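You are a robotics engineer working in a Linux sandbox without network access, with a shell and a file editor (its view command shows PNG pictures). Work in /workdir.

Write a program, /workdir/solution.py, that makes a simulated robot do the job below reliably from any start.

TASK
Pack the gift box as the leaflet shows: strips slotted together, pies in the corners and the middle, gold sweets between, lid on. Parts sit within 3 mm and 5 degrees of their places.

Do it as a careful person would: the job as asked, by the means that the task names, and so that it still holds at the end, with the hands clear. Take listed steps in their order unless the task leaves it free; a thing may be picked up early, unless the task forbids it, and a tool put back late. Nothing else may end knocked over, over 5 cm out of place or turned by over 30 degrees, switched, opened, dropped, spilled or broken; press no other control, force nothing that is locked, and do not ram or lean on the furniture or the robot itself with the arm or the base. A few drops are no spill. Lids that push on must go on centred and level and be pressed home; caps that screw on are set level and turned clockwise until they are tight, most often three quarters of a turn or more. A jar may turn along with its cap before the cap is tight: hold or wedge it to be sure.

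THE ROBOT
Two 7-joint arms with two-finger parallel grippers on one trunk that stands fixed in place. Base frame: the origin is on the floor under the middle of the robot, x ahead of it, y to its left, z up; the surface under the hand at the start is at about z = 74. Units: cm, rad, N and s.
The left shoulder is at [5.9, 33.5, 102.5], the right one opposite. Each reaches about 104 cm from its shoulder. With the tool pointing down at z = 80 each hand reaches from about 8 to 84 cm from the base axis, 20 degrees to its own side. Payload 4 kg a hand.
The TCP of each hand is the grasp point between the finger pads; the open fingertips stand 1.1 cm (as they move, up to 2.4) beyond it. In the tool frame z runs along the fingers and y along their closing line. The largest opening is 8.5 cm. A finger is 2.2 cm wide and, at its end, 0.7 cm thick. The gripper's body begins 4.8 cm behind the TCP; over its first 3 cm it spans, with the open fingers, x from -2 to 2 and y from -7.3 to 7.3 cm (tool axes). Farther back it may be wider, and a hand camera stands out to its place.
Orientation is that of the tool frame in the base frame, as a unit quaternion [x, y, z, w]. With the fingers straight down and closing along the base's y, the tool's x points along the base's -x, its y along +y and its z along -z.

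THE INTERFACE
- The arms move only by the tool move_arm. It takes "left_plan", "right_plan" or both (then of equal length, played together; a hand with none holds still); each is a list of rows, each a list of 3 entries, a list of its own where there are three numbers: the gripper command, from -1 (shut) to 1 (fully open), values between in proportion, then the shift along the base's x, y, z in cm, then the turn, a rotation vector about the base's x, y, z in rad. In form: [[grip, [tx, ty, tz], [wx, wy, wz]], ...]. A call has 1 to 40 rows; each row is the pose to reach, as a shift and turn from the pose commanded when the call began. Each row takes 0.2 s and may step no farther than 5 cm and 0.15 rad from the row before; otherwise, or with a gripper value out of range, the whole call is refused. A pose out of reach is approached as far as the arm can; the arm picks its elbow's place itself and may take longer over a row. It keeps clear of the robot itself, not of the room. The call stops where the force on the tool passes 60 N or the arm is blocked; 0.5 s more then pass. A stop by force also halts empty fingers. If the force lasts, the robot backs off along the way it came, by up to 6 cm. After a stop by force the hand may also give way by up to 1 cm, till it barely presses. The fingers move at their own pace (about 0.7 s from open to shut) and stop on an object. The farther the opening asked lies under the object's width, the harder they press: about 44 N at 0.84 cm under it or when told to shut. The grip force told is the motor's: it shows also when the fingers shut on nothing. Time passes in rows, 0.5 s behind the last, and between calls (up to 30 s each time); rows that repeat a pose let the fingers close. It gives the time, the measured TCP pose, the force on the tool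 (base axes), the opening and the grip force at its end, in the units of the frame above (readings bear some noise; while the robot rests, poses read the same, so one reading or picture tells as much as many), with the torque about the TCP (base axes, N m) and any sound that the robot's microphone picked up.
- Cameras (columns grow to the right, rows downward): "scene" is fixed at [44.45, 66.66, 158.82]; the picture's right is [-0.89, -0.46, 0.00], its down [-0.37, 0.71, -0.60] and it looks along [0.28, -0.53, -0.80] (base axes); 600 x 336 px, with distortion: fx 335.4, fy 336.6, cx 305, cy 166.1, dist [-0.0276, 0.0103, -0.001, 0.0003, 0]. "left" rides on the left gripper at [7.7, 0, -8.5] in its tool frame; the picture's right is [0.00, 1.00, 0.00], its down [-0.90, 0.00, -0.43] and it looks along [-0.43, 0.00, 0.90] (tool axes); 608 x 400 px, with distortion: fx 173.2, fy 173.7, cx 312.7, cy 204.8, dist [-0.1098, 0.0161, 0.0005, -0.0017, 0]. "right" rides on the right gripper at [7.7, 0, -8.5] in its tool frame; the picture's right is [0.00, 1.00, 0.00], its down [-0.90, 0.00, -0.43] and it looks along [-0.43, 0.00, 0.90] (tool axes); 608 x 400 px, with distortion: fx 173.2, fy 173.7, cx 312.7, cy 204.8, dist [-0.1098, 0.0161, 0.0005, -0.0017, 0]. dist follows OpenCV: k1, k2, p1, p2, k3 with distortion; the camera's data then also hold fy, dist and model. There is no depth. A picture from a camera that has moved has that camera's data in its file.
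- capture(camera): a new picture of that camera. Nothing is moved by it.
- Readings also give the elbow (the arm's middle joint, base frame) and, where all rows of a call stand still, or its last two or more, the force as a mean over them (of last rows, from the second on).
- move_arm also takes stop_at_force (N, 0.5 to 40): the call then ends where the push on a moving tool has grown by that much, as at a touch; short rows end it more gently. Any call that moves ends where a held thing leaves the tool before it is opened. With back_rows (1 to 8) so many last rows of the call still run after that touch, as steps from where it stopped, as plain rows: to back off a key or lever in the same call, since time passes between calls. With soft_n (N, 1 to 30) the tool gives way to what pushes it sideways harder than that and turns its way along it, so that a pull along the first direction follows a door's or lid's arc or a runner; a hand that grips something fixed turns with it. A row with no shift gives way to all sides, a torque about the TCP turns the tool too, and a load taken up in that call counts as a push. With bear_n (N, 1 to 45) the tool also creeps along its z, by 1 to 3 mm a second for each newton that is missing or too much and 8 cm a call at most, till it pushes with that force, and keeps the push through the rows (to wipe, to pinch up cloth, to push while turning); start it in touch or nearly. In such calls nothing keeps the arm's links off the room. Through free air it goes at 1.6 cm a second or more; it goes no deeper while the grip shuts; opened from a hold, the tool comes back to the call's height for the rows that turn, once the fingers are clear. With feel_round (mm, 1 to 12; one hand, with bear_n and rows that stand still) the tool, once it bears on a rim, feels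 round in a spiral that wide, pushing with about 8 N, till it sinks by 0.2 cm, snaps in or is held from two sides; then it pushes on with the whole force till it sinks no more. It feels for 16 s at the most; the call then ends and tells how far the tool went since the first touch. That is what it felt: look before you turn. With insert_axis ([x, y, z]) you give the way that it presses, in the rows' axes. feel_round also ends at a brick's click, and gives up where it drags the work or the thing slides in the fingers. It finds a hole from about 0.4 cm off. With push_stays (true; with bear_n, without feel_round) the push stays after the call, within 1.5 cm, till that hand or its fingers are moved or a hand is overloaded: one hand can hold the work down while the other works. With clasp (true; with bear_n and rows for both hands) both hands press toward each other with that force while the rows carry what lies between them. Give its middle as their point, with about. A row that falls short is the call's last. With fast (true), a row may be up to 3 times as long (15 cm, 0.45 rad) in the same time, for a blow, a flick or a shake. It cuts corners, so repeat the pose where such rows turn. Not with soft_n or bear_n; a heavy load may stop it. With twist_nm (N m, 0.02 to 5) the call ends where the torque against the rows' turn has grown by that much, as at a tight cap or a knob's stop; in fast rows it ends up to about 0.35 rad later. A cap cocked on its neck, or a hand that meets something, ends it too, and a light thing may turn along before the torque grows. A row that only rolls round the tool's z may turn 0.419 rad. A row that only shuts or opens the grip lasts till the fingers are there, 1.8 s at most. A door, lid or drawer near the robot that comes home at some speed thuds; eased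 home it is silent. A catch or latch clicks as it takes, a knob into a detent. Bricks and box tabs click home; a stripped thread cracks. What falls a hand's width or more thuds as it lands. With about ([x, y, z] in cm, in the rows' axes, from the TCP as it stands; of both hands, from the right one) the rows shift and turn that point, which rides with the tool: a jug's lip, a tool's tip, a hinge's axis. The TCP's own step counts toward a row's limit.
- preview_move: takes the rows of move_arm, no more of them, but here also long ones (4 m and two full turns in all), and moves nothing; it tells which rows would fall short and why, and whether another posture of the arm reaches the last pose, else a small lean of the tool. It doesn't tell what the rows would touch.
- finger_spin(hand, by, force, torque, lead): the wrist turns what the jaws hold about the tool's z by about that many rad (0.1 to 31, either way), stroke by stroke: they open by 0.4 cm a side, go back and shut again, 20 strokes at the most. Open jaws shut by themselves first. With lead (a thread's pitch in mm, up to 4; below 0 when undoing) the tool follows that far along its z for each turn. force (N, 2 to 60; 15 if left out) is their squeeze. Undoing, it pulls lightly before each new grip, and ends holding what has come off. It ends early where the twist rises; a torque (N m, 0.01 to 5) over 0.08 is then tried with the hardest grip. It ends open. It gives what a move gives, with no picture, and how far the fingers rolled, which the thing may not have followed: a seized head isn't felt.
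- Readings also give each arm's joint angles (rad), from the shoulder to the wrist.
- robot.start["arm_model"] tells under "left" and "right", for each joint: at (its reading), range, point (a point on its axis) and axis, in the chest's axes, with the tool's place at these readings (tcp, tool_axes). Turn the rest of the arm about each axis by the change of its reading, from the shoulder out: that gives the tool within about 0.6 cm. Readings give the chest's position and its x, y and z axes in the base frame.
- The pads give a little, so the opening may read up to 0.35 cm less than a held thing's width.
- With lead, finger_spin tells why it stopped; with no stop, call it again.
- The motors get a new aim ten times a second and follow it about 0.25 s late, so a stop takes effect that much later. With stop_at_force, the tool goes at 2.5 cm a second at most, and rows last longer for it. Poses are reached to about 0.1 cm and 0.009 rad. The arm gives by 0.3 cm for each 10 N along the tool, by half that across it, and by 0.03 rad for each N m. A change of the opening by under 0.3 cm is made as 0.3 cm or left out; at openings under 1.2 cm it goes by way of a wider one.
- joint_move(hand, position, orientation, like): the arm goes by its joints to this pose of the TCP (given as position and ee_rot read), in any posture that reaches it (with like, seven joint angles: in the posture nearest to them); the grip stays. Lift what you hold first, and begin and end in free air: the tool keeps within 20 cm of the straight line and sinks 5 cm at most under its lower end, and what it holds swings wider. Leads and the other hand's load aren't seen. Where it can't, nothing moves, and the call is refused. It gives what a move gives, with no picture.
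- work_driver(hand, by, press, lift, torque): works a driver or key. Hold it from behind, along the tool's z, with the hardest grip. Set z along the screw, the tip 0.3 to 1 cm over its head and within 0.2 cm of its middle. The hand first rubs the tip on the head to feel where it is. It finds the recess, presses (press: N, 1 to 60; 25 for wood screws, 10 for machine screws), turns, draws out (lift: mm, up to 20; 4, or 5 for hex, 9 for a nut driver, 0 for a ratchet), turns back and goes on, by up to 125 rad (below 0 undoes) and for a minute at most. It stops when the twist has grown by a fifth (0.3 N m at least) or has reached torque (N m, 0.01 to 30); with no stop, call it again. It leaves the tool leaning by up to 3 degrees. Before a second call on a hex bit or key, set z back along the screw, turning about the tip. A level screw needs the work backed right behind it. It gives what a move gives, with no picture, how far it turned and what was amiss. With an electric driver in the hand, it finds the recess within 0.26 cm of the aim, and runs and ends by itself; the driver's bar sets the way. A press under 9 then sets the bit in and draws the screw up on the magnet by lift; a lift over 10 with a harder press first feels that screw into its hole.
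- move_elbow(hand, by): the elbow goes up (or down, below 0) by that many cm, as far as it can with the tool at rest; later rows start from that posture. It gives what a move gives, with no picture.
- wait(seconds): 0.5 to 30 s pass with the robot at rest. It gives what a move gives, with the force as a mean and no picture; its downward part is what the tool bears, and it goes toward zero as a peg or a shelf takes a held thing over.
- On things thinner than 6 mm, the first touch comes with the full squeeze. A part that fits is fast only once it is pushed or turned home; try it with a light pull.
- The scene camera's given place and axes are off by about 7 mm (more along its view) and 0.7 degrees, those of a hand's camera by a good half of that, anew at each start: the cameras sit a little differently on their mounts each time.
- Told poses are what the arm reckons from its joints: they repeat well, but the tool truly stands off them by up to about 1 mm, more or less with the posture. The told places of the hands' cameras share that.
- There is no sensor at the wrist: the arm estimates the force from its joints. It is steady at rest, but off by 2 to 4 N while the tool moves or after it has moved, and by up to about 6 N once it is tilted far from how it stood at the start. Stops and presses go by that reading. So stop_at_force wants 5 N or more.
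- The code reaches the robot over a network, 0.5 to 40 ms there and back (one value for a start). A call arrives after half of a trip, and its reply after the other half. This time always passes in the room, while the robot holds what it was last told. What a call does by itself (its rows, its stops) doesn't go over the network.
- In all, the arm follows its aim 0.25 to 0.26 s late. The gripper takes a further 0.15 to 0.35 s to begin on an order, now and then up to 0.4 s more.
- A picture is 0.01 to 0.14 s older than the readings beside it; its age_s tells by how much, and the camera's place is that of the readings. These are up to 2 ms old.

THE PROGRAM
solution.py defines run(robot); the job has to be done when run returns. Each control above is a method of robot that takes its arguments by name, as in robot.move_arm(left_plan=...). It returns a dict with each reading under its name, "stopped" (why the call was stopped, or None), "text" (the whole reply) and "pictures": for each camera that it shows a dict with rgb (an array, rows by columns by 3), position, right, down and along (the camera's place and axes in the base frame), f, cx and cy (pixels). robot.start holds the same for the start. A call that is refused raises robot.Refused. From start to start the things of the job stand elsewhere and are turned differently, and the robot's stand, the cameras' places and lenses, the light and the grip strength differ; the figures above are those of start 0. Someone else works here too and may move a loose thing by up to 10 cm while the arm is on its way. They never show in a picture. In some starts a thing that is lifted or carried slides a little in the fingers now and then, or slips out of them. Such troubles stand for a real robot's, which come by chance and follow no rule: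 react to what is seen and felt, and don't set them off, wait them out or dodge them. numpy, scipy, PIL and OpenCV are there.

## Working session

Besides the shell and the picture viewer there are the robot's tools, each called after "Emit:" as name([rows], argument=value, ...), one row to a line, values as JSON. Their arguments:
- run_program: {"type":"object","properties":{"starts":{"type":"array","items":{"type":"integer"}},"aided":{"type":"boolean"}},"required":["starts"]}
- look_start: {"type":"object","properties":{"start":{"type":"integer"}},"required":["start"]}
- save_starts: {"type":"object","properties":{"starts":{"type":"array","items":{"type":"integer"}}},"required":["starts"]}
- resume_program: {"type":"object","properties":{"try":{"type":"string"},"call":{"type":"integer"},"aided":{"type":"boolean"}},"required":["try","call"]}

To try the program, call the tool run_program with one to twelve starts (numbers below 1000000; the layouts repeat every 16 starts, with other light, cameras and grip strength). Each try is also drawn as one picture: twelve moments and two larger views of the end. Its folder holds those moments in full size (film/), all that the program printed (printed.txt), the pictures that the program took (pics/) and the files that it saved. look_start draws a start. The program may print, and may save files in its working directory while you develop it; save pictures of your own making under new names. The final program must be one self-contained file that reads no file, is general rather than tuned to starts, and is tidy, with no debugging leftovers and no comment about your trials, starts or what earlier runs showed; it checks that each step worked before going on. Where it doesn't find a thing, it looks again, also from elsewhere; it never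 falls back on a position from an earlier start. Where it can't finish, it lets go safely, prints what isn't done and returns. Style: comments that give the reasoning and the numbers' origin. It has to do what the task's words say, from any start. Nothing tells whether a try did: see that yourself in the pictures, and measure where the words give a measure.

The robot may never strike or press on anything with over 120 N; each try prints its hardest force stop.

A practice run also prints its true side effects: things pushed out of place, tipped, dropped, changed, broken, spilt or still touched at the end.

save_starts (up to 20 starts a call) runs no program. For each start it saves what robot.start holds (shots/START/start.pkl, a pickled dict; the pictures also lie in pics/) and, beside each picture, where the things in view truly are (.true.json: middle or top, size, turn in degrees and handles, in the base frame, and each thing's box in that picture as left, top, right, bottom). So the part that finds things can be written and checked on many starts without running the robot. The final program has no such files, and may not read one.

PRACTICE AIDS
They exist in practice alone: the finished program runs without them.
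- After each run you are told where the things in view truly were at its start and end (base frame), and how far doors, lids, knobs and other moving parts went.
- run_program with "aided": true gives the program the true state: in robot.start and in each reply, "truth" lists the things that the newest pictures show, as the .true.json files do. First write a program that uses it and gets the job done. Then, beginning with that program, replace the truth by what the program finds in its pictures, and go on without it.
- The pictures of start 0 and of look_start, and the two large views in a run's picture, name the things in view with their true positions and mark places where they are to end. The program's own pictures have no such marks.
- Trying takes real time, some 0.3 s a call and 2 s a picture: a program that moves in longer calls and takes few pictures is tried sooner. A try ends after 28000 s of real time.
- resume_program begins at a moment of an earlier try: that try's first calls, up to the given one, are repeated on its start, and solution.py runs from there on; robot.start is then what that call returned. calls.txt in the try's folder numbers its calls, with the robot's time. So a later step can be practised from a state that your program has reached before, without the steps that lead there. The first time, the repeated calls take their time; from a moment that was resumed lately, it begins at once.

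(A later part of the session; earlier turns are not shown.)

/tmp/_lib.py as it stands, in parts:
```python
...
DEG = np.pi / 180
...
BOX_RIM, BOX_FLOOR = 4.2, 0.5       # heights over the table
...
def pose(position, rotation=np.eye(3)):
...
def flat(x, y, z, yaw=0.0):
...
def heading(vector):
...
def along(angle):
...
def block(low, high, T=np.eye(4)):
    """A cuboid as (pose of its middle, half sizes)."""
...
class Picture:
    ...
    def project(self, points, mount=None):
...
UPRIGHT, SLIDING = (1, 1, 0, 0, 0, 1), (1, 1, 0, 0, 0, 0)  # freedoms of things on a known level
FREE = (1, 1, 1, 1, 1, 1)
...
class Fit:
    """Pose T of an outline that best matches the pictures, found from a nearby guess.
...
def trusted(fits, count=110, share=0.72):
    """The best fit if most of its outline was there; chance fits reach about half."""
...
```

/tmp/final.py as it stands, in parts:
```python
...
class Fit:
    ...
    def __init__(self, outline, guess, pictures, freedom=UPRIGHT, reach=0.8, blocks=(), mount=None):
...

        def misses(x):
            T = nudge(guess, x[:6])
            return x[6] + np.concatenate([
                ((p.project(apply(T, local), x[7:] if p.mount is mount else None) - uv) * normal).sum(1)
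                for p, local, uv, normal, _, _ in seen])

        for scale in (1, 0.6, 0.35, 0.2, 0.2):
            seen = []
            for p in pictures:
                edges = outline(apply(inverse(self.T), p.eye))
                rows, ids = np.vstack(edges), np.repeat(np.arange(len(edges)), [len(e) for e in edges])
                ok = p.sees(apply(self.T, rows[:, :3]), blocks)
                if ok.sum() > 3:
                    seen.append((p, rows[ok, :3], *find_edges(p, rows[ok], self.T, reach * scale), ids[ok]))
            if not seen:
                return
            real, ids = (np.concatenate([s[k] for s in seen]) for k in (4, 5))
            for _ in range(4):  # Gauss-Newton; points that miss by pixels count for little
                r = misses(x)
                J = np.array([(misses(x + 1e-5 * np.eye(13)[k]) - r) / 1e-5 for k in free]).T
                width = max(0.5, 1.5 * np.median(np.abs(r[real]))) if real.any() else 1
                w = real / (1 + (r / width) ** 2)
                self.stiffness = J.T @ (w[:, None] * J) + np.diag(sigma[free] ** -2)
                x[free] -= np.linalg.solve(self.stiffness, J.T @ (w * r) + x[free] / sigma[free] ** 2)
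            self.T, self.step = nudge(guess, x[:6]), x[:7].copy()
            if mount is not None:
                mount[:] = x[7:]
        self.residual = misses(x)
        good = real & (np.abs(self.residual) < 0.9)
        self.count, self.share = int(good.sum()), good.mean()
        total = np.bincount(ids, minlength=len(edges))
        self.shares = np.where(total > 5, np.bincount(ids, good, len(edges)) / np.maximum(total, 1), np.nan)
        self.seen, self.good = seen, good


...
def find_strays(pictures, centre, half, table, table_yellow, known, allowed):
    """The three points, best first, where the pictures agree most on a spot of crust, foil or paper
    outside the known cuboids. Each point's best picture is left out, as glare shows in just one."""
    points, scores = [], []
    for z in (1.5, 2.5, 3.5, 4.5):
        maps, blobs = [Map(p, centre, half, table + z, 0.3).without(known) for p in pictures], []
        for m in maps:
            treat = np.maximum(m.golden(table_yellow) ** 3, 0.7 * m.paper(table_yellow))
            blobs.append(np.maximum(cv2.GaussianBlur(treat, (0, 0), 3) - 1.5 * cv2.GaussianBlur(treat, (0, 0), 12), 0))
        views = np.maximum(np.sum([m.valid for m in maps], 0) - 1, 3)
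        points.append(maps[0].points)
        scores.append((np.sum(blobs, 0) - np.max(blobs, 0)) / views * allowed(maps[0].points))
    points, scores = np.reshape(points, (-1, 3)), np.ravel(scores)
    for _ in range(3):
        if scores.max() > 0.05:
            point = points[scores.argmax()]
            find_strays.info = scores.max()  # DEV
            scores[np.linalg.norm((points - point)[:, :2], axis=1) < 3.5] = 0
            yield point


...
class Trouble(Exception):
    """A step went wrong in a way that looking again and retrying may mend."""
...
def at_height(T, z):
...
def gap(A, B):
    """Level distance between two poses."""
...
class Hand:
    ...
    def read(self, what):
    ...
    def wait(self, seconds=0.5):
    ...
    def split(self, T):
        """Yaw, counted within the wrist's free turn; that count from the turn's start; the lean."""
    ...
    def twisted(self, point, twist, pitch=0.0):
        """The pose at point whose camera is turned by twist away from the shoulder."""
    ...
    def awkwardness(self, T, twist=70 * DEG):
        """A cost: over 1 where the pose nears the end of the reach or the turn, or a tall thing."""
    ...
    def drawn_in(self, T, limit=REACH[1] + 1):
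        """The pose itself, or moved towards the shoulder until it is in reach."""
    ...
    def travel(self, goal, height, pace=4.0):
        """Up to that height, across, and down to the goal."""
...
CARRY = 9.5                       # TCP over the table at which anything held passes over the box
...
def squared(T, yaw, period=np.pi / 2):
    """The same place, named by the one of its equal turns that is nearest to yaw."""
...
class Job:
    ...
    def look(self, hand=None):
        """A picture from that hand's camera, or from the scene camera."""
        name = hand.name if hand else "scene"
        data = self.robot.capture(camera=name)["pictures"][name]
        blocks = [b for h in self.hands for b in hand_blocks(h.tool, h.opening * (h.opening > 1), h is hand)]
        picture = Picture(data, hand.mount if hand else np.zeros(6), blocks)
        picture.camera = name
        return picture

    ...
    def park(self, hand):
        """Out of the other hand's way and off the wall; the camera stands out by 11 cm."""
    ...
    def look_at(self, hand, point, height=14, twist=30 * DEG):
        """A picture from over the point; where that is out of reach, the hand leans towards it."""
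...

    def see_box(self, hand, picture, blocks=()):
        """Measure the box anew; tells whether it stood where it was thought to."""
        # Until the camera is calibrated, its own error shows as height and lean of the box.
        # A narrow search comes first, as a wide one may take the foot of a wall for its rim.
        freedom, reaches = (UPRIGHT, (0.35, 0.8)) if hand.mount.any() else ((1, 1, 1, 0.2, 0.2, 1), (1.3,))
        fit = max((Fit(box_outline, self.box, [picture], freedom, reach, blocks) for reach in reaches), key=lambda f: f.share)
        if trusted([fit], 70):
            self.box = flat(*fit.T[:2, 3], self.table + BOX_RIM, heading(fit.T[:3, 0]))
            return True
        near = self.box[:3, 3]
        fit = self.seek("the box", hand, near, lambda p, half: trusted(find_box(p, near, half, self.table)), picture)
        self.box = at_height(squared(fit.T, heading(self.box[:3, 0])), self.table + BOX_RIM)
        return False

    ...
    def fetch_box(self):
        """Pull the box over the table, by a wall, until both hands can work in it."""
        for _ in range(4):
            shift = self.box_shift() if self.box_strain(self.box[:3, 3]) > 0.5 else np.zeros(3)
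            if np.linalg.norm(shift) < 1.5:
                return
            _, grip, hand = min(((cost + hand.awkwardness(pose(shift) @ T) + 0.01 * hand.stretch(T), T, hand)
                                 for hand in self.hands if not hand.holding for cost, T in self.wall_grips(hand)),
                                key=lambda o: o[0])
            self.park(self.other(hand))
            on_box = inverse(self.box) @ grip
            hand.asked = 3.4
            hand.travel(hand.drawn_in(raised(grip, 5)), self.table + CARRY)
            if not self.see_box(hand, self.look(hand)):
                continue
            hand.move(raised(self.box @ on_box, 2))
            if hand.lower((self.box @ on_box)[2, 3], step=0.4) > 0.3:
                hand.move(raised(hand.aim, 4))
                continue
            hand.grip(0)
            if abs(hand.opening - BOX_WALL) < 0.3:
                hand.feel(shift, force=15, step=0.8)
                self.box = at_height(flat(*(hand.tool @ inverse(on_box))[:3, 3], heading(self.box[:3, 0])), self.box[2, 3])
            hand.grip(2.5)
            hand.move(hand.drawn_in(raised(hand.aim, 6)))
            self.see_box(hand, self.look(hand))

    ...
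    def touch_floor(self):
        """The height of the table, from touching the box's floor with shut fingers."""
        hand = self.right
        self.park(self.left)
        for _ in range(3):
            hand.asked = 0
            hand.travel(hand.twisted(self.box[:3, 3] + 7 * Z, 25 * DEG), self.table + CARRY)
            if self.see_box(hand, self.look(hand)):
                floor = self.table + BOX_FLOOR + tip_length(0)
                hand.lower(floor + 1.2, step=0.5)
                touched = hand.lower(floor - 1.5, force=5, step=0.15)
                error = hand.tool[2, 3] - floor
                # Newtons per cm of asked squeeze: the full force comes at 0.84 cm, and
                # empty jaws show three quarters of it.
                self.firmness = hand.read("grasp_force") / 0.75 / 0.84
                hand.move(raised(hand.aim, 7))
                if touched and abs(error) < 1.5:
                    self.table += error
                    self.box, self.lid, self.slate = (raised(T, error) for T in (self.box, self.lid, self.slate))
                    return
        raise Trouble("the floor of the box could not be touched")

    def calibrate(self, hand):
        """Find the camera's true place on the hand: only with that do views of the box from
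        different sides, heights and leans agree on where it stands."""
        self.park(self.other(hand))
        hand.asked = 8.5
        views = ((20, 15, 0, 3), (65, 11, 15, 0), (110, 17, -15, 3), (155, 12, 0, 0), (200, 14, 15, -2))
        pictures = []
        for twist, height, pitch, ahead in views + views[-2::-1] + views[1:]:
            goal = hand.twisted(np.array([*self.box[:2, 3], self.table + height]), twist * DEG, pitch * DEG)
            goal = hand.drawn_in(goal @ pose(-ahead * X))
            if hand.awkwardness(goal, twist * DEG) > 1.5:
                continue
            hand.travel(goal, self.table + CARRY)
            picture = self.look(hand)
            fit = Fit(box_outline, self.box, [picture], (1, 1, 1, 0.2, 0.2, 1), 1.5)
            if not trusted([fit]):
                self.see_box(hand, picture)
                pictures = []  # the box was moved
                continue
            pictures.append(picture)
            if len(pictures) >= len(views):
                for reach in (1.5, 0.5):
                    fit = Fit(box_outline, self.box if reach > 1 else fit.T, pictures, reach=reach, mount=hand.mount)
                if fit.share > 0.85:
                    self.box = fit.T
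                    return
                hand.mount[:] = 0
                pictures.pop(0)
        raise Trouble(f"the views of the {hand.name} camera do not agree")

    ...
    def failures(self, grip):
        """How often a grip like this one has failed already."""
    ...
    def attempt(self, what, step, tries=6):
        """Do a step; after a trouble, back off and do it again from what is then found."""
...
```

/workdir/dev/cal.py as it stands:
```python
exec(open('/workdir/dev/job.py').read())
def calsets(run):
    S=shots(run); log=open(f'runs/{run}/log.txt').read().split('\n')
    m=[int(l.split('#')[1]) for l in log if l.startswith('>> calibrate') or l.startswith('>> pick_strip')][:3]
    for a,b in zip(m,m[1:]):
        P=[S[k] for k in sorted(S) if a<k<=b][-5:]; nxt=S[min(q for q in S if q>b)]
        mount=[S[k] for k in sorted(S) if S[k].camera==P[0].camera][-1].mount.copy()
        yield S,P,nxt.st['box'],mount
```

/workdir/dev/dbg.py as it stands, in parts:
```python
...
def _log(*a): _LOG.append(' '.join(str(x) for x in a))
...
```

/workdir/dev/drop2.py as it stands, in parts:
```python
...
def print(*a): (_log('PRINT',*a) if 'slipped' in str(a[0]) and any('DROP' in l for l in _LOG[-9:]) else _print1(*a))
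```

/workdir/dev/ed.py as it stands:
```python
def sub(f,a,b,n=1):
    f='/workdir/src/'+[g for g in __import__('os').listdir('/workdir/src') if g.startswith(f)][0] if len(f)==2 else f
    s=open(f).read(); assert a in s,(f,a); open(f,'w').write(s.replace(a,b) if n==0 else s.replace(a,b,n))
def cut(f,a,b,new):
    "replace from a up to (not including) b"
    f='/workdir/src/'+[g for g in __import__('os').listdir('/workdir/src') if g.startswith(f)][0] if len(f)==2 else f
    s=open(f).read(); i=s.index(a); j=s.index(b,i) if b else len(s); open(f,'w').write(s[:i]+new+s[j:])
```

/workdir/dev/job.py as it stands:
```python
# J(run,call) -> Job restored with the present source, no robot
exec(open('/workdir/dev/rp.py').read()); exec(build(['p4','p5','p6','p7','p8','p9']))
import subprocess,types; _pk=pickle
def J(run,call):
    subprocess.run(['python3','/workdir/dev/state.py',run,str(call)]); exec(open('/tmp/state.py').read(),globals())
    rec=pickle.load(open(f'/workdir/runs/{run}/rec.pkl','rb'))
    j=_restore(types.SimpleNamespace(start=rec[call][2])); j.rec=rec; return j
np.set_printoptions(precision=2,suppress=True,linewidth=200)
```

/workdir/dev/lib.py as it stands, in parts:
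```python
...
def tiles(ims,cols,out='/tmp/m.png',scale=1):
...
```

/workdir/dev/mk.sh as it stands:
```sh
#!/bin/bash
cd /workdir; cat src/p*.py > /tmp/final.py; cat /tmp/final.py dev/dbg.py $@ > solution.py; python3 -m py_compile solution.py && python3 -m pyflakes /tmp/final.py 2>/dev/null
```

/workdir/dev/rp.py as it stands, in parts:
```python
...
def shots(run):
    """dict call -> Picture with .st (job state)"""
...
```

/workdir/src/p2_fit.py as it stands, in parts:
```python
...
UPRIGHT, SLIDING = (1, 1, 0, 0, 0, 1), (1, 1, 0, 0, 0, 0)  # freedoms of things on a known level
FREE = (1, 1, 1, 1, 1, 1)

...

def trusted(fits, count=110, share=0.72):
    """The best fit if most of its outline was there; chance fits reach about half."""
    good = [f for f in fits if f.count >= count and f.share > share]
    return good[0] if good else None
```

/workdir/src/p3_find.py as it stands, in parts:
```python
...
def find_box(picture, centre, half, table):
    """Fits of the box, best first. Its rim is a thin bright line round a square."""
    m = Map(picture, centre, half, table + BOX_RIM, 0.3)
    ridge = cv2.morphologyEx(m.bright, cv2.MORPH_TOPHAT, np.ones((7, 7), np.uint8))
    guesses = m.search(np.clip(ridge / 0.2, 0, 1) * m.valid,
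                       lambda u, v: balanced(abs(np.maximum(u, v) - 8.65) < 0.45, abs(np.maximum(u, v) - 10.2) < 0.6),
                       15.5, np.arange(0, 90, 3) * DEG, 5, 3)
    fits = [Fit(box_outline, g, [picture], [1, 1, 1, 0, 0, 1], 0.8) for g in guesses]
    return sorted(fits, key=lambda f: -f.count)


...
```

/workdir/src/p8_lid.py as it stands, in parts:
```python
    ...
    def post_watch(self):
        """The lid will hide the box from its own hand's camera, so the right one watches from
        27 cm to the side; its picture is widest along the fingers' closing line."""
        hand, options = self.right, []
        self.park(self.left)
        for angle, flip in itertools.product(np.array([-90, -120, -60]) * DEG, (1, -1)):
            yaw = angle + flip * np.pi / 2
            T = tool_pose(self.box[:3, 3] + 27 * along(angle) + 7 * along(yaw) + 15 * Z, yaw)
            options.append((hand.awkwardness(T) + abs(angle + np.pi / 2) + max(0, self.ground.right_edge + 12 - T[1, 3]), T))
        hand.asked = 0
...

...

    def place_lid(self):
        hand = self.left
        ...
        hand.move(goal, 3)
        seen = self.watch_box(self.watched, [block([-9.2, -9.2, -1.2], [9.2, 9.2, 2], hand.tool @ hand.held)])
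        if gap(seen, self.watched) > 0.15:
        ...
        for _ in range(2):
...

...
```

```bash
cd /workdir && cat > /tmp/e.py <<'EOF'
exec(open('dev/ed.py').read())
sub('p5','''    def see_box(self, hand, picture, blocks=()):
        """Measure the box anew; tells whether it stood where it was thought to."""
        # Until the camera is calibrated, its own error shows as height and lean of the box.
        # A narrow search comes first, as a wide one may take the foot of a wall for its rim.
        freedom, reaches = (UPRIGHT, (0.35, 0.8)) if hand.mount.any() else ((1, 1, 1, 0.2, 0.2, 1), (1.3,))
        fit = max((Fit(box_outline, self.box, [picture], freedom, reach, blocks) for reach in reaches), key=lambda f: f.share)
        if trusted([fit], 70):
            self.box = flat(*fit.T[:2, 3], self.table + BOX_RIM, heading(fit.T[:3, 0]))
            return True
''','''    def see_box(self, hand, picture, blocks=()):
        """Measure the box anew. Returns its fit if it stood where it was thought to, else None."""
        # Until the camera is calibrated, its own error shows as height and lean of the box.
        # Narrow searches are made too, as a wide one may take the foot of a wall for its rim.
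        freedom, reaches = (UPRIGHT, (0.35, 0.8)) if hand.mount.any() else ((1, 1, 1, 0.2, 0.2, 1), (1.3, 2.0, 2.8))
        fit = max((Fit(box_outline, self.box, [picture], freedom, reach, blocks) for reach in reaches), key=lambda f: f.share)
        if trusted([fit], 70):
            self.box = flat(*fit.T[:2, 3], self.table + BOX_RIM, heading(fit.T[:3, 0]))
            return fit
''')
sub('p5','''heading(self.box[:3, 0])), self.table + BOX_RIM)
        return False''','''heading(self.box[:3, 0])), self.table + BOX_RIM)
        return None''')
sub('p5','''            self.see_box(hand, self.look(hand))

    # -- Calibration''','''            self.see_box(hand, self.look(hand))
        raise Trouble("the box does not come within reach")

    # -- Calibration''')
sub('p5','''        self.park(self.left)
        for _ in range(3):
            hand.asked = 0
''','''        for _ in range(3):
            self.fetch_box()
            self.park(self.left)
            hand.asked = 0
''')
cut('p5','''        pictures = []
        for twist, height, pitch, ahead''',None,'''        seen = []
        for twist, height, pitch, ahead in views + views[-2::-1] + views[1:]:
            goal = hand.twisted(np.array([*self.box[:2, 3], self.table + height]), twist * DEG, pitch * DEG)
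            goal = hand.drawn_in(goal @ pose(-ahead * X))
            if hand.awkwardness(goal, twist * DEG) > 1.5:
                continue
            hand.travel(goal, self.table + CARRY)
            picture = self.look(hand)
            fit = self.see_box(hand, picture)
            seen = seen[1 - len(views):] + [(picture, fit.count)] if fit else []
            if len(seen) == len(views):
                pictures, counts = zip(*seen)
                for reach in (1.5, 0.5):
                    fit = Fit(box_outline, self.box if reach > 1 else fit.T, pictures, reach=reach, mount=hand.mount)
                if fit.count > 0.85 * sum(counts):  # a view from before the box was moved would cost a fifth
                    self.box = fit.T
                    return
                hand.mount[:] = 0
        raise Trouble(f"the views of the {hand.name} camera do not agree")
''')
sub('p5','''        data = self.robot.capture(camera=name)''','''        self.left.wait()  # a picture may be 0.14 s old, and the arms have to be at rest in it
        data = self.robot.capture(camera=name)''')
EOF
python3 /tmp/e.py; cat > /tmp/x.py <<'EOF'
def _do(self):
    self.attempt("the elbow", self.tuck_elbow, 2)
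    self.attempt("the survey", self.survey, 2)
    self.attempt("the box", self.fetch_box)
    self.attempt("the table's height", self.touch_floor, 3)
    for hand in (self.right, self.left):
        self.attempt("a camera", lambda: self.calibrate(hand), 3)
    _log('>> pick_strip #%d'%_R.n)
    self.attempt("the box", self.post_watch)
Job.do=_do
EOF
dev/mk.sh /tmp/x.py
```

```text
(no output)
```

Emit:
run_program(starts=[91,55,87], aided=true)

```text
start 91: the program ran to its end; ended at 150 s after 108 calls; force stops 0; side effects: none; picture: runs/040_start91/film.png
truly, at the start (base frame, cm): wooden gift box middle [64.8, -3.2, 76.1], turned -71.0 degrees; slotted card strip middle [57.3, 22.2, 75.7], turned -89.0 degrees; slotted card strip middle [60.9, 22.2, 75.7], turned -89.0 degrees; slotted card strip middle [64.5, 22.3, 75.7], turned -89.0 degrees; slotted card strip middle [68.1, 22.4, 75.7], turned -89.0 degrees; little pie middle [63.8, -26.9, 76.2], turned -99.0 degrees; foil wrapped sweet middle [68.6, -42.2, 76.1], turned -62.0 degrees; little pie middle [62.6, -34.0, 76.2], turned -25.0 degrees; foil wrapped sweet middle [78.0, -29.2, 76.1], turned 12.0 degrees; little pie middle [61.5, -41.1, 76.2], turned 49.0 degrees; foil wrapped sweet middle [76.8, -36.3, 76.1], turned 86.0 degrees; little pie middle [70.9, -28.0, 76.2], turned 123.0 degrees; foil wrapped sweet middle [75.7, -43.4, 76.1], turned 160.0 degrees; little pie middle [69.7, -35.1, 76.2], turned -163.0 degrees; gift box lid middle [82.5, 26.1, 75.5], turned -83.0 degrees; slate board middle [69.7, -35.1, 74.4], turned -99.0 degrees
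truly, at the end (base frame, cm): wooden gift box middle [59.8, -2.8, 76.1], turned -71.0 degrees; slotted card strip middle [57.3, 22.2, 75.7], turned -89.0 degrees; slotted card strip middle [60.9, 22.2, 75.7], turned -89.0 degrees; slotted card strip middle [64.5, 22.3, 75.7], turned -89.0 degrees; slotted card strip middle [68.1, 22.4, 75.7], turned -89.0 degrees; little pie middle [63.8, -26.9, 76.2], turned -99.0 degrees; foil wrapped sweet middle [68.6, -42.2, 76.1], turned -62.0 degrees; little pie middle [62.6, -34.0, 76.2], turned -25.0 degrees; foil wrapped sweet middle [78.0, -29.2, 76.1], turned 12.0 degrees; little pie middle [61.5, -41.1, 76.2], turned 49.0 degrees; foil wrapped sweet middle [76.8, -36.3, 76.1], turned 86.0 degrees; little pie middle [70.9, -28.0, 76.2], turned 123.0 degrees; foil wrapped sweet middle [75.7, -43.4, 76.1], turned 160.0 degrees; little pie middle [69.7, -35.1, 76.2], turned -163.0 degrees; gift box lid middle [82.5, 26.1, 75.5], turned -83.0 degrees; strip rest middle [62.7, 22.3, 74.7], turned -89.0 degrees
#68 the box: the box is not to be seen
#76 the box: the box is not to be seen
#84 the box: the box is not to be seen
#92 the box: the box is not to be seen
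#100 the box: the box is not to be seen
#108 the box: the box is not to be seen
#108 gave up on the box
#108 Not in place: strips (4), lid (1), pies (5), sweets (4)
calls 108 real 242

start 55: the program ran to its end; ended at 131 s after 75 calls; force stops 0; side effects: none; picture: runs/040_start55/film.png
truly, at the start (base frame, cm): wooden gift box middle [75.3, 5.2, 76.1], turned -98.0 degrees; slotted card strip middle [67.7, 32.0, 75.7], turned -90.0 degrees; slotted card strip middle [71.3, 32.0, 75.7], turned -90.0 degrees; slotted card strip middle [74.9, 32.0, 75.7], turned -90.0 degrees; slotted card strip middle [78.5, 32.0, 75.7], turned -90.0 degrees; little pie middle [62.3, -16.0, 76.2], turned -96.0 degrees; foil wrapped sweet middle [67.9, -31.0, 76.1], turned -59.0 degrees; little pie middle [61.5, -23.1, 76.2], turned -22.0 degrees; foil wrapped sweet middle [76.6, -17.5, 76.1], turned 15.0 degrees; little pie middle [60.8, -30.3, 76.2], turned 52.0 degrees; foil wrapped sweet middle [75.9, -24.7, 76.1], turned 89.0 degrees; little pie middle [69.5, -16.7, 76.2], turned 126.0 degrees; foil wrapped sweet middle [75.1, -31.8, 76.1], turned 163.0 degrees; little pie middle [68.7, -23.9, 76.2], turned -160.0 degrees; gift box lid middle [102.7, 24.4, 75.5], turned -128.0 degrees; strip rest middle [73.1, 32.0, 74.7], turned -90.0 degrees
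truly, at the end (base frame, cm): wooden gift box middle [57.0, 0.2, 76.1], turned -98.0 degrees; slotted card strip middle [67.7, 32.0, 75.7], turned -90.0 degrees; slotted card strip middle [71.3, 32.0, 75.7], turned -90.0 degrees; slotted card strip middle [74.9, 32.0, 75.7], turned -90.0 degrees; slotted card strip middle [78.5, 32.0, 75.7], turned -90.0 degrees; little pie middle [62.3, -16.0, 76.2], turned -96.0 degrees; foil wrapped sweet middle [67.9, -31.0, 76.1], turned -59.0 degrees; little pie middle [61.5, -23.1, 76.2], turned -22.0 degrees; foil wrapped sweet middle [76.6, -17.5, 76.1], turned 15.0 degrees; little pie middle [60.8, -30.3, 76.2], turned 52.0 degrees; foil wrapped sweet middle [75.9, -24.7, 76.1], turned 89.0 degrees; little pie middle [69.5, -16.7, 76.2], turned 126.0 degrees; foil wrapped sweet middle [75.1, -31.8, 76.1], turned 163.0 degrees; little pie middle [68.7, -23.9, 76.2], turned -160.0 degrees; gift box lid middle [102.7, 24.4, 75.5], turned -128.0 degrees; slate board middle [68.7, -23.9, 74.4], turned -96.0 degrees
#75 Not in place: strips (4), lid (1), pies (5), sweets (4)
calls 75 real 200

start 87: the program ran to its end; ended at 172 s after 105 calls; force stops 0; side effects: none; picture: runs/040_start87/film.png
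truly, at the start (base frame, cm): wooden gift box middle [75.3, 5.2, 76.1], turned -98.0 degrees; slotted card strip middle [67.7, 32.0, 75.7], turned -90.0 degrees; slotted card strip middle [71.3, 32.0, 75.7], turned -90.0 degrees; slotted card strip middle [74.9, 32.0, 75.7], turned -90.0 degrees; slotted card strip middle [78.5, 32.0, 75.7], turned -90.0 degrees; little pie middle [62.3, -16.0, 76.2], turned -96.0 degrees; foil wrapped sweet middle [67.9, -31.0, 76.1], turned -59.0 degrees; little pie middle [61.5, -23.1, 76.2], turned -22.0 degrees; foil wrapped sweet middle [76.6, -17.5, 76.1], turned 15.0 degrees; little pie middle [60.8, -30.3, 76.2], turned 52.0 degrees; foil wrapped sweet middle [75.9, -24.7, 76.1], turned 89.0 degrees; little pie middle [69.5, -16.7, 76.2], turned 126.0 degrees; foil wrapped sweet middle [75.1, -31.8, 76.1], turned 163.0 degrees; little pie middle [68.7, -23.9, 76.2], turned -160.0 degrees; gift box lid middle [102.7, 24.4, 75.5], turned -128.0 degrees; slate board middle [68.7, -23.9, 74.4], turned -96.0 degrees
truly, at the end (base frame, cm): wooden gift box middle [52.7, 5.2, 76.1], turned -97.0 degrees; slotted card strip middle [67.7, 32.0, 75.7], turned -90.0 degrees; slotted card strip middle [71.3, 32.0, 75.7], turned -90.0 degrees; slotted card strip middle [74.9, 32.0, 75.7], turned -90.0 degrees; slotted card strip middle [78.5, 32.0, 75.7], turned -90.0 degrees; little pie middle [62.3, -16.0, 76.2], turned -96.0 degrees; foil wrapped sweet middle [67.9, -31.0, 76.1], turned -59.0 degrees; little pie middle [61.5, -23.1, 76.2], turned -22.0 degrees; foil wrapped sweet middle [76.6, -17.5, 76.1], turned 15.0 degrees; little pie middle [60.8, -30.3, 76.2], turned 52.0 degrees; foil wrapped sweet middle [75.9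, -24.7, 76.1], turned 89.0 degrees; little pie middle [69.5, -16.7, 76.2], turned 126.0 degrees; foil wrapped sweet middle [75.1, -31.8, 76.1], turned 163.0 degrees; little pie middle [68.7, -23.9, 76.2], turned -160.0 degrees; gift box lid middle [102.7, 24.4, 75.5], turned -128.0 degrees; slate board middle [68.7, -23.9, 74.4], turned -96.0 degrees
#105 Not in place: strips (4), lid (1), pies (5), sweets (4)
calls 105 real 265
```

```bash
cd /workdir && grep -h "mount\|watch_box\|PRINT" runs/040*/log.txt | cut -c1-220
```

```text
  FIT calibrate wooden n1291 s0.91 [57.06,0.28,78.2] step [0.2,-0.25,0.,0.,0.,0.18,0.15] TRUE-est [-0.06,-0.08,-0.] tilt 0 mount [0.09,0.29,-0.47,-0.14,0.29,-0.12]
  FIT calibrate wooden n1296 s0.92 [57.07,0.28,78.2] step [0.,-0.,0.,0.,0.,0.03,0.14] TRUE-est [-0.07,-0.08,-0.] tilt 0 mount [0.09,0.28,-0.48,-0.15,0.3,-0.14]
  FIT calibrate wooden n1340 s0.93 [57.05,0.3,78.2] step [0.18,-0.1,0.,0.,0.,0.24,0.09] TRUE-est [-0.05,-0.1,-0.] tilt 0 mount [0.04,-0.15,0.03,0.39,0.14,-0.2]
  FIT calibrate wooden n1352 s0.93 [57.04,0.3,78.2] step [-0.,-0.,0.,0.,0.,0.02,0.08] TRUE-est [-0.04,-0.1,-0.] tilt 0 mount [0.04,-0.14,0.03,0.39,0.15,-0.21]
  FIT watch_box wooden n264 s0.89 [56.96,0.19,78.2] step [-0.08,-0.13,0.,0.,0.,0.08,0.02] TRUE-est [0.04,0.01,-0.] tilt 0 
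PRINT Not in place: strips (4), lid (1), pies (5), sweets (4)
  FIT calibrate wooden n1198 s0.84 [52.68,5.3,78.21] step [-0.19,0.23,0.,0.,0.,-0.33,0.23] TRUE-est [0.02,-0.1,-0.01] tilt 0 mount [0.12,0.03,0.39,0.03,-0.18,0.29]
  FIT calibrate wooden n1199 s0.84 [52.68,5.3,78.21] step [0.,0.,0.,0.,0.,-0.,0.23] TRUE-est [0.02,-0.1,-0.01] tilt 0 mount [0.12,0.03,0.39,0.02,-0.18,0.29]
  FIT calibrate wooden n1247 s0.88 [52.69,5.19,78.21] step [0.36,0.7,0.,0.,0.,-0.39,0.14] TRUE-est [0.01,0.01,-0.01] tilt 0 mount [-0.6,0.3,-0.83,0.03,-0.4,0.16]
  FIT calibrate wooden n1248 s0.88 [52.69,5.19,78.21] step [-0.,-0.,0.,0.,0.,0.,0.14] TRUE-est [0.01,0.01,-0.01] tilt 0 mount [-0.6,0.31,-0.83,0.03,-0.4,0.16]
  FIT watch_box wooden n262 s0.90 [52.74,5.35,78.21] step [0.03,0.14,0.,0.,0.,0.03,0.1] TRUE-est [-0.04,-0.15,-0.01] tilt 0 
PRINT Not in place: strips (4), lid (1), pies (5), sweets (4)
  FIT calibrate wooden n1406 s0.99 [59.89,-2.82,78.1] step [-0.42,-0.17,0.,0.,0.,0.84,0.01] TRUE-est [-0.09,0.02,0.1] tilt 0 mount [-0.33,-0.02,0.63,-0.2,0.81,-0.36]
  FIT calibrate wooden n1406 s0.99 [59.89,-2.82,78.1] step [-0.,-0.,0.,0.,0.,0.,0.01] TRUE-est [-0.09,0.02,0.1] tilt 0 mount [-0.33,-0.02,0.63,-0.2,0.81,-0.36]
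  FIT calibrate wooden n1416 s0.99 [59.85,-2.76,78.1] step [0.35,-0.01,0.,0.,0.,0.22,0.02] TRUE-est [-0.05,-0.04,0.1] tilt 0 mount [-0.25,0.04,-0.52,-0.08,0.26,-0.12]
  FIT calibrate wooden n1417 s1.00 [59.85,-2.76,78.1] step [0.,-0.,0.,0.,0.,-0.,0.01] TRUE-est [-0.05,-0.04,0.1] tilt 0 mount [-0.25,0.04,-0.52,-0.08,0.26,-0.12]
  FIT watch_box wooden n171 s0.59 [59.49,-2.89,78.1] step [-0.39,0.02,0.,0.,0.,0.4,-0.08] TRUE-est [0.31,0.09,0.1] tilt 0 
  FIT watch_box wooden n175 s0.60 [59.42,-2.96,78.1] step [-0.09,-0.31,0.,0.,0.,-0.79,-0.18] TRUE-est [0.38,0.16,0.1] tilt 0 
  FIT watch_box wooden n94 s0.32 [60.54,-6.4,78.1] step [-0.17,0.11,0.,0.,0.,0.2,-0.3] TRUE-est [-0.74,3.6,0.1] tilt 0 
  FIT watch_box wooden n58 s0.21 [58.25,0.4,78.1] step [-0.06,-0.09,0.,0.,0.,-1.22,-0.12] TRUE-est [1.55,-3.2,0.1] tilt 0 
  FIT watch_box wooden n82 s0.35 [62.32,-1.92,78.1] step [-0.08,-0.33,0.,0.,0.,0.39,-0.33] TRUE-est [-2.52,-0.88,0.1] tilt 0 
  FIT watch_box wooden n57 s0.23 [57.49,2.8,78.1] step [0.03,-0.09,0.,0.,0.,-0.26,0.03] TRUE-est [2.31,-5.6,0.1] tilt 0 
PRINT the box: the box is not to be seen
  FIT watch_box wooden n166 s0.57 [59.49,-2.88,78.1] step [-0.39,0.03,0.,0.,0.,0.42,-0.06] TRUE-est [0.31,0.08,0.1] tilt 0 
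  FIT watch_box wooden n173 s0.59 [59.42,-2.96,78.1] step [-0.09,-0.31,0.,0.,0.,-0.79,-0.17] TRUE-est [0.38,0.16,0.1] tilt 0 
  FIT watch_box wooden n92 s0.31 [60.6,-6.58,78.1] step [-0.17,-0.1,0.,0.,0.,0.17,-0.27] TRUE-est [-0.8,3.78,0.1] tilt 0 
  FIT watch_box wooden n65 s0.24 [58.28,0.48,78.1] step [-0.01,-0.07,0.,0.,0.,-1.64,-0.07] TRUE-est [1.52,-3.28,0.1] tilt 0 
  FIT watch_box wooden n56 s0.22 [57.53,2.7,78.1] step [0.02,-0.18,0.,0.,0.,-0.24,0.03] TRUE-est [2.27,-5.5,0.1] tilt 0 
  FIT watch_box wooden n78 s0.33 [62.32,-1.92,78.1] step [-0.07,-0.33,0.,0.,0.,0.33,-0.34] TRUE-est [-2.52,-0.88,0.1] tilt 0 
PRINT the box: the box is not to be seen
  FIT watch_box wooden n170 s0.58 [59.49,-2.88,78.1] step [-0.37,0.01,0.,0.,0.,0.39,-0.09] TRUE-est [0.31,0.08,0.1] tilt 0 
  FIT watch_box wooden n166 s0.56 [59.43,-2.95,78.1] step [-0.08,-0.33,0.,0.,0.,-0.85,-0.16] TRUE-est [0.37,0.15,0.1] tilt 0 
  FIT watch_box wooden n89 s0.30 [60.54,-6.42,78.1] step [-0.18,0.19,0.,0.,0.,0.19,-0.29] TRUE-est [-0.74,3.62,0.1] tilt 0 
  FIT watch_box wooden n59 s0.22 [58.28,0.56,78.1] step [0.02,0.05,0.,0.,0.,-1.83,-0.05] TRUE-est [1.52,-3.36,0.1] tilt 0 
  FIT watch_box wooden n55 s0.22 [57.49,2.83,78.1] step [0.03,-0.09,0.,0.,0.,-0.21,0.04] TRUE-est [2.31,-5.63,0.1] tilt 0 
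  FIT watch_box wooden n74 s0.33 [62.6,-1.82,78.1] step [-0.16,-0.35,0.,0.,0.,0.39,-0.36] TRUE-est [-2.8,-0.98,0.1] tilt 0 
PRINT the box: the box is not to be seen
  FIT watch_box wooden n160 s0.55 [59.53,-2.9,78.1] step [-0.37,0.,0.,0.,0.,0.05,-0.16] TRUE-est [0.27,0.1,0.1] tilt 0 
  FIT watch_box wooden n174 s0.59 [59.43,-2.96,78.1] step [-0.08,-0.33,0.,0.,0.,-0.88,-0.17] TRUE-est [0.37,0.16,0.1] tilt 0 
  FIT watch_box wooden n92 s0.31 [60.63,-6.69,78.1] step [-0.18,-0.16,0.,0.,0.,0.17,-0.21] TRUE-est [-0.83,3.89,0.1] tilt 0 
  FIT watch_box wooden n61 s0.22 [58.27,0.39,78.1] step [-0.05,-0.02,0.,0.,0.,-1.3,-0.11] TRUE-est [1.53,-3.19,0.1] tilt 0 
  FIT watch_box wooden n57 s0.23 [57.5,2.8,78.1] step [0.02,-0.01,0.,0.,0.,-0.18,0.03] TRUE-est [2.3,-5.6,0.1] tilt 0 
  FIT watch_box wooden n74 s0.32 [62.33,-1.92,78.1] step [-0.09,-0.35,0.,0.,0.,0.33,-0.37] TRUE-est [-2.53,-0.88,0.1] tilt 0 
PRINT the box: the box is not to be seen
  FIT watch_box wooden n165 s0.56 [59.49,-2.88,78.1] step [-0.37,0.02,0.,0.,0.,0.39,-0.09] TRUE-est [0.31,0.08,0.1] tilt 0 
  FIT watch_box wooden n163 s0.55 [59.42,-2.96,78.1] step [-0.09,-0.33,0.,0.,0.,-0.86,-0.17] TRUE-est [0.38,0.16,0.1] tilt 0 
  FIT watch_box wooden n90 s0.30 [60.57,-6.51,78.1] step [-0.18,0.03,0.,0.,0.,0.26,-0.3] TRUE-est [-0.77,3.71,0.1] tilt 0 
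  FIT watch_box wooden n65 s0.24 [58.28,0.57,78.1] step [0.02,0.04,0.,0.,0.,-0.26,0.03] TRUE-est [1.52,-3.37,0.1] tilt 0 
  FIT watch_box wooden n56 s0.23 [57.5,2.79,78.1] step [0.02,-0.01,0.,0.,0.,-0.2,0.03] TRUE-est [2.3,-5.59,0.1] tilt 0 
  FIT watch_box wooden n67 s0.30 [62.62,-1.83,78.1] step [-0.11,-0.36,0.,0.,0.,0.39,-0.41] TRUE-est [-2.82,-0.97,0.1] tilt 0 
PRINT the box: the box is not to be seen
  FIT watch_box wooden n169 s0.57 [59.5,-2.93,78.1] step [-0.37,-0.02,0.,0.,0.,0.27,-0.15] TRUE-est [0.3,0.13,0.1] tilt 0 
  FIT watch_box wooden n158 s0.53 [59.42,-2.99,78.1] step [-0.09,-0.33,0.,0.,0.,-0.87,-0.18] TRUE-est [0.38,0.19,0.1] tilt 0 
  FIT watch_box wooden n93 s0.31 [60.54,-6.5,78.1] step [-0.19,0.07,0.,0.,0.,0.26,-0.31] TRUE-est [-0.74,3.7,0.1] tilt 0 
  FIT watch_box wooden n67 s0.24 [58.45,0.04,78.1] step [0.02,-0.16,0.,0.,0.,-0.4,0.02] TRUE-est [1.35,-2.84,0.1] tilt 0 
  FIT watch_box wooden n57 s0.23 [57.51,2.69,78.1] step [0.02,-0.1,0.,0.,0.,-0.22,0.01] TRUE-est [2.29,-5.49,0.1] tilt 0 
  FIT watch_box wooden n74 s0.32 [62.39,-1.91,78.1] step [-0.04,-0.35,0.,0.,0.,0.37,-0.35] TRUE-est [-2.59,-0.89,0.1] tilt 0 
PRINT the box: the box is not to be seen
PRINT gave up on the box
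PRINT Not in place: strips (4), lid (1), pies (5), sweets (4)
```

```bash
cd /workdir && cat > /tmp/a.py <<'EOF'
exec(open('/workdir/dev/cal.py').read())
ims=[]
for run in sorted(glob.glob('runs/0[34][09]_*')):
    run=run[5:]; log=open(f'runs/{run}/log.txt').read().split('\n'); S=shots(run)
    ks=[int(a.split('#')[1].split()[0]) for a,b in zip(log,log[1:]) if 'capture' in a and 'FIT watch_box' in b][:1]
    for k in ks:
        p=S[k]; f0=Fit(box_outline,p.st['box'],[p],UPRIGHT,.4)
        f=Fit(box_outline,p.st['box'],[p],FREE,.8); g=Fit(box_outline,p.st['box'],[p],(1,1,1,0,0,1),.4)
        if f0.share<.97:
            print(run,'%.2f %.2f %.2f'%(f0.share,g.share,f.share),f.step*[1,1,1,57,57,57,1],p.project(p.st['box'][None,:3,3])[0].round(),p.dist[:2],p.focal.round())
            im=p.rgb.astype(np.uint8)
            for uv,g,r in zip(f.seen[0][2],f.good,f.seen[0][4]): cv2.circle(im,tuple((uv+.5).astype(int).tolist()),0,(0,255,0) if g else (255,0,0) if r else (0,0,255),-1)
            if f0.share<.8: ims.append(im)
tiles(ims,2)
EOF
python3 /tmp/a.py
```

```text
030_start47 0.71 1.00 0.76 [-0.23 -0.37  0.34 -1.26  0.15 -0.13  0.23] [122. 139.] [-0.11  0.02] [173. 174.]
030_start51 0.93 1.00 1.00 [-0.3   0.17 -0.16 -0.12  0.29  0.65  0.04] [124. 140.] [-0.11  0.02] [173. 174.]
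030_start55 0.92 1.00 1.00 [ 0.   -0.01 -0.19 -0.13  0.06 -0.51  0.12] [126. 138.] [-0.11  0.02] [173. 174.]
030_start59 0.93 1.00 1.00 [-0.01  0.12 -0.14 -0.04  0.15  0.01  0.02] [124. 145.] [-0.11  0.02] [173. 174.]
039_start91 0.51 0.53 0.82 [-0.62 -0.19  0.32 -1.2  -0.02  0.7   0.04] [117. 133.] [-0.11  0.02] [173. 174.]
040_start55 0.89 0.90 0.90 [-0.07  0.   -0.1  -0.04  0.08  0.1   0.12] [126. 138.] [-0.11  0.02] [173. 174.]
040_start87 0.90 0.90 0.90 [ 0.03  0.16 -0.03  0.16  0.03  0.05  0.09] [120. 139.] [-0.11  0.02] [173. 174.]
040_start91 0.59 0.55 0.80 [-0.37 -0.28  0.27 -1.34 -0.03  0.13  0.  ] [118. 136.] [-0.11  0.02] [173. 174.]
```

View /tmp/m.png

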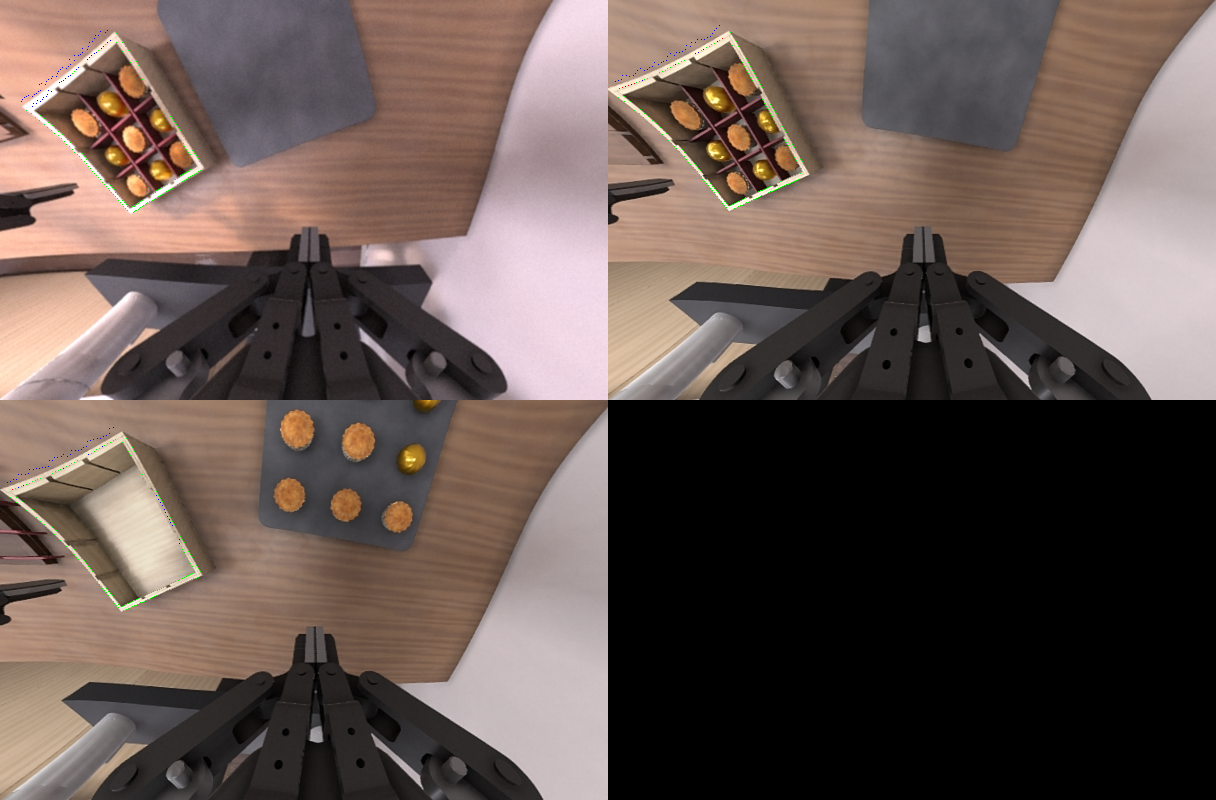

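```bash
cd /workdir && cat > /tmp/e.py <<'EOF'
exec(open('dev/ed.py').read())
sub('p2','''def trusted(fits''','''def best_fit(outline, guesses, picture, freedom, reaches, blocks=()):
    """A narrow search may miss an edge and a wide one take a neighbouring edge for it, so try several."""
    fits = [Fit(outline, guess, [picture], freedom, reach, blocks) for guess in guesses for reach in reaches]
    return sorted(fits, key=lambda f: -f.share)


def trusted(fits'''.replace('best_fit','fits_near').replace('"""A narrow search may miss an edge and a wide one take a neighbouring edge for it, so try several."""','"""Fits with several reaches, best first: a short one may miss an edge, a long one take the next for it."""'))
sub('p5','''        # Narrow searches are made too, as a wide one may take the foot of a wall for its rim.
''','')
sub('p5','''(UPRIGHT, (0.35, 0.8)) if''','''(UPRIGHT, (0.35, 0.8, 1.4)) if''')
sub('p5','''        fit = max((Fit(box_outline, self.box, [picture], freedom, reach, blocks) for reach in reaches), key=lambda f: f.share)
        if trusted([fit], 70):
''','''        fit = trusted(fits_near(box_outline, [self.box], picture, freedom, reaches, blocks), 70)
        if fit:
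''')
cut('p8','''            options.append((hand.awkwardness(T) + abs(angle''','''    def place_lid''','''            options.append((hand.awkwardness(T) + abs(angle + np.pi / 2) + 0.3 * self.failures(T)
                            + max(0, self.ground.right_edge + 12 - T[1, 3]), T))
        hand.asked = 0
        self.tried.append(min(options, key=lambda o: o[0])[1])
        hand.travel(self.tried[-1], self.table + 14)
        if not self.see_box(self.left, self.look_at(self.left, self.box[:3, 3], 11, 120 * DEG)):
            raise Trouble("the box has been moved")
        self.watched = self.watch_box(self.box, LEVEL)  # from so far, half a degree shows as 0.3 cm of height

    def watch_box(self, guess, freedom, blocks=()):
        """Where the right hand's camera sees the box."""
        picture = self.look(self.right)

        def near(guesses):
            return trusted(fits_near(box_outline, guesses, picture, freedom, (0.4, 0.8, 1.6), blocks), 50, 0.66)

        fit = near([guess]) or near([at_height(f.T, guess[2, 3]) for f in find_box(picture, guess[:3, 3], 24, self.table)])
        if not fit:
            raise Trouble("the box is not to be seen")
        return squared(fit.T, heading(guess[:3, 0]))

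''')
sub('p8','self.watch_box(self.watched, [block','self.watch_box(self.watched, UPRIGHT, [block')
sub('p2','FREE = (1, 1, 1, 1, 1, 1)','LEVEL, FREE = (1, 1, 1, 0, 0, 1), (1, 1, 1, 1, 1, 1)')
s=open('src/p3_find.py').read().replace('[1, 1, 1, 0, 0, 1]','LEVEL'); open('src/p3_find.py','w').write(s)
EOF
python3 /tmp/e.py; cat > /tmp/a.py <<'EOF'
exec(open('/workdir/dev/cal.py').read())
rng=np.random.default_rng(0)
for run in sorted(glob.glob('runs/0[34][0689]_*'))[int(sys.argv[1])::2]:
    run=run[5:]; log=open(f'runs/{run}/log.txt').read().split('\n'); S=shots(run)
    ks=[int(a.split('#')[1].split()[0]) for a,b in zip(log,log[1:]) if 'capture' in a and 'FIT watch_box' in b]
    if not ks: continue
    j=Job.__new__(Job); j.right=None; j.table=S[ks[0]].st['table']
    p=S[ks[0]]; j.look=lambda h:p; B=p.st['box']
    W=j.watch_box(B,LEVEL); s='%s %.2f %s'%(run,Fit(box_outline,W,[p],reach=.3).share,(W-B)[:3,3])
    if any('place_lid' in l for l in log):
        p=S[ks[-1]]; q=S[ks[-1]+1]; lid=[l for l in log[[i for i,l in enumerate(log) if '#%d capture'%q.i in l][0]:] if 'FIT place_lid' in l][0]
        L=flat(*eval(lid.split()[5]),heading(q.st['box'][:3,0])); bl=[block([-9.2,-9.2,-1.2],[9.2,9.2,2],L)]
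        W2=j.watch_box(W,UPRIGHT,bl); s+=' | %.2f moved %.2f |'%(Fit(box_outline,W2,[p],reach=.3,blocks=bl).share,gap(W,W2))
        for d in (1,2,4,6,8,10):
            G=pose(d*along(rng.uniform(0,7)))@W2@flat(0,0,0,rng.normal(0,.05))
            try: s+=' %.2f'%gap(j.watch_box(G,UPRIGHT,bl),W2)
            except Trouble: s+=' none'
    print(s)
EOF
export OMP_NUM_THREADS=1 OPENBLAS_NUM_THREADS=1; (timeout 560 python3 /tmp/a.py 0 > /tmp/o0 2>&1 &  timeout 560 python3 /tmp/a.py 1 > /tmp/o1 2>&1; wait); cat /tmp/o0 /tmp/o1
```

```text
030_start41 1.00 [-0.02  0.1  -0.09] | 0.96 moved 0.02 | 0.00 0.00 0.00 0.00 0.00 0.00
030_start46 1.00 [-0.2   0.13 -0.18] | 0.96 moved 0.03 | 0.00 none none none none none
030_start48 1.00 [-0.12  0.08 -0.12] | 1.00 moved 0.03 | 0.00 0.00 0.00 none 0.00 0.00
030_start51 1.00 [-0.32  0.18 -0.19] | 0.99 moved 0.04 | 0.99 2.11 0.00 0.00 0.00 0.00
030_start55 1.00 [ 0.    0.01 -0.22] | 0.92 moved 0.02 | 0.00 0.00 0.00 0.00 0.00 0.00
030_start61 1.00 [-0.06 -0.   -0.13] | 0.72 moved 0.04 | none none none none none none
036_start71 1.00 [-0.3   0.18 -0.07] | 0.83 moved 0.02 | 0.00 0.00 0.00 0.00 0.00 0.00
038_start73 1.00 [-0.05  0.09 -0.13] | 0.98 moved 0.03 | 0.69 0.00 0.00 0.00 0.00 0.00
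038_start75 1.00 [ 0.07  0.15 -0.1 ] | 0.99 moved 0.01 | 0.00 1.47 0.00 0.00 0.00 0.00
038_start77 1.00 [-0.19  0.16 -0.14] | 0.83 moved 0.07 | 0.90 none 1.09 none none none
039_start81 1.00 [-0.    0.   -0.07] | 0.96 moved 0.02 | 0.00 2.24 0.00 0.00 0.00 0.00
039_start83 1.00 [ 0.19 -0.07 -0.09] | 0.95 moved 0.01 | 0.00 0.00 0.00 0.00 0.00 0.00
039_start85 0.99 [-0.19  0.05 -0.06] | 1.00 moved 0.05 | 0.00 0.00 0.00 0.00 0.00 0.00
039_start89 1.00 [ 0.03  0.1  -0.11] | 1.00 moved 0.02 | 0.00 0.00 0.00 0.00 0.00 0.00
039_start91 1.00 [-0.74  0.14 -0.25] | 0.94 moved 0.04 | 0.00 0.00 0.00 0.00 0.00 0.00
040_start55 0.90 [-0.08  0.01 -0.11]
040_start91 0.96 [-0.46  0.14 -0.31]
030_start44 1.00 [ 0.03  0.17 -0.07] | 0.79 moved 0.03 | 0.00 none none none none none
030_start47 1.00 [-0.25  0.09 -0.25] | 0.68 moved 0.02 | 0.00 0.17 0.17 0.17 0.17 0.17
030_start49 1.00 [-0.15  0.13 -0.12] | 0.89 moved 0.03 | 0.00 0.00 0.00 0.00 0.00 0.00
030_start54 1.00 [-0.04  0.08 -0.12] | 0.96 moved 0.03 | 0.95 0.00 0.00 0.00 0.00 0.00
030_start59 1.00 [-0.06  0.13 -0.17] | 0.95 moved 0.03 | 0.00 0.00 0.00 0.00 0.00 0.00
030_start64 1.00 [-0.03  0.14 -0.12] | 0.85 moved 0.06 | 1.05 none none none none none
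036_start68 1.00 [ 0.05 -0.04 -0.11] | 0.85 moved 0.03 | 0.00 0.00 0.00 0.00 0.00 0.00
036_start70 1.00 [ 0.04  0.05 -0.04] | 1.00 moved 0.03 | 0.96 0.00 0.00 6.28 0.00 0.00
038_start74 1.00 [ 0.03  0.04 -0.1 ] | 1.00 moved 0.02 | 0.00 0.00 0.00 0.00 0.00 0.00
038_start78 1.00 [-0.12  0.12 -0.09] | 0.82 moved 0.06 | 1.07 none none none 2.40 none
038_start80 1.00 [-0.2   0.15 -0.09] | 0.89 moved 0.05 | 0.00 2.21 2.10 5.92 3.06 2.10
039_start82 1.00 [-0.11  0.05 -0.19] | 0.82 moved 0.01 | 0.29 0.29 0.29 0.29 0.29 0.29
039_start84 1.00 [ 0.35 -0.06 -0.12] | 0.81 moved 0.07 | 0.05 0.00 0.00 0.00 0.00 0.00
039_start86 1.00 [ 0.01  0.1  -0.08] | 1.00 moved 0.01 | 0.00 0.00 none 0.00 0.00 0.00
039_start88 1.00 [-0.27  0.08 -0.18] | 0.96 moved 0.00 | 1.17 2.29 none 0.00 0.00 none
039_start90 1.00 [-0.21  0.2  -0.12] | 0.95 moved 0.01 | 0.00 0.00 0.00 0.00 0.00 0.00
039_start92 1.00 [-0.21  0.12 -0.09] | 0.87 moved 0.02 | 1.12 2.10 2.10 2.10 2.10 2.10
040_start87 0.90 [0.04 0.12 0.01]
```

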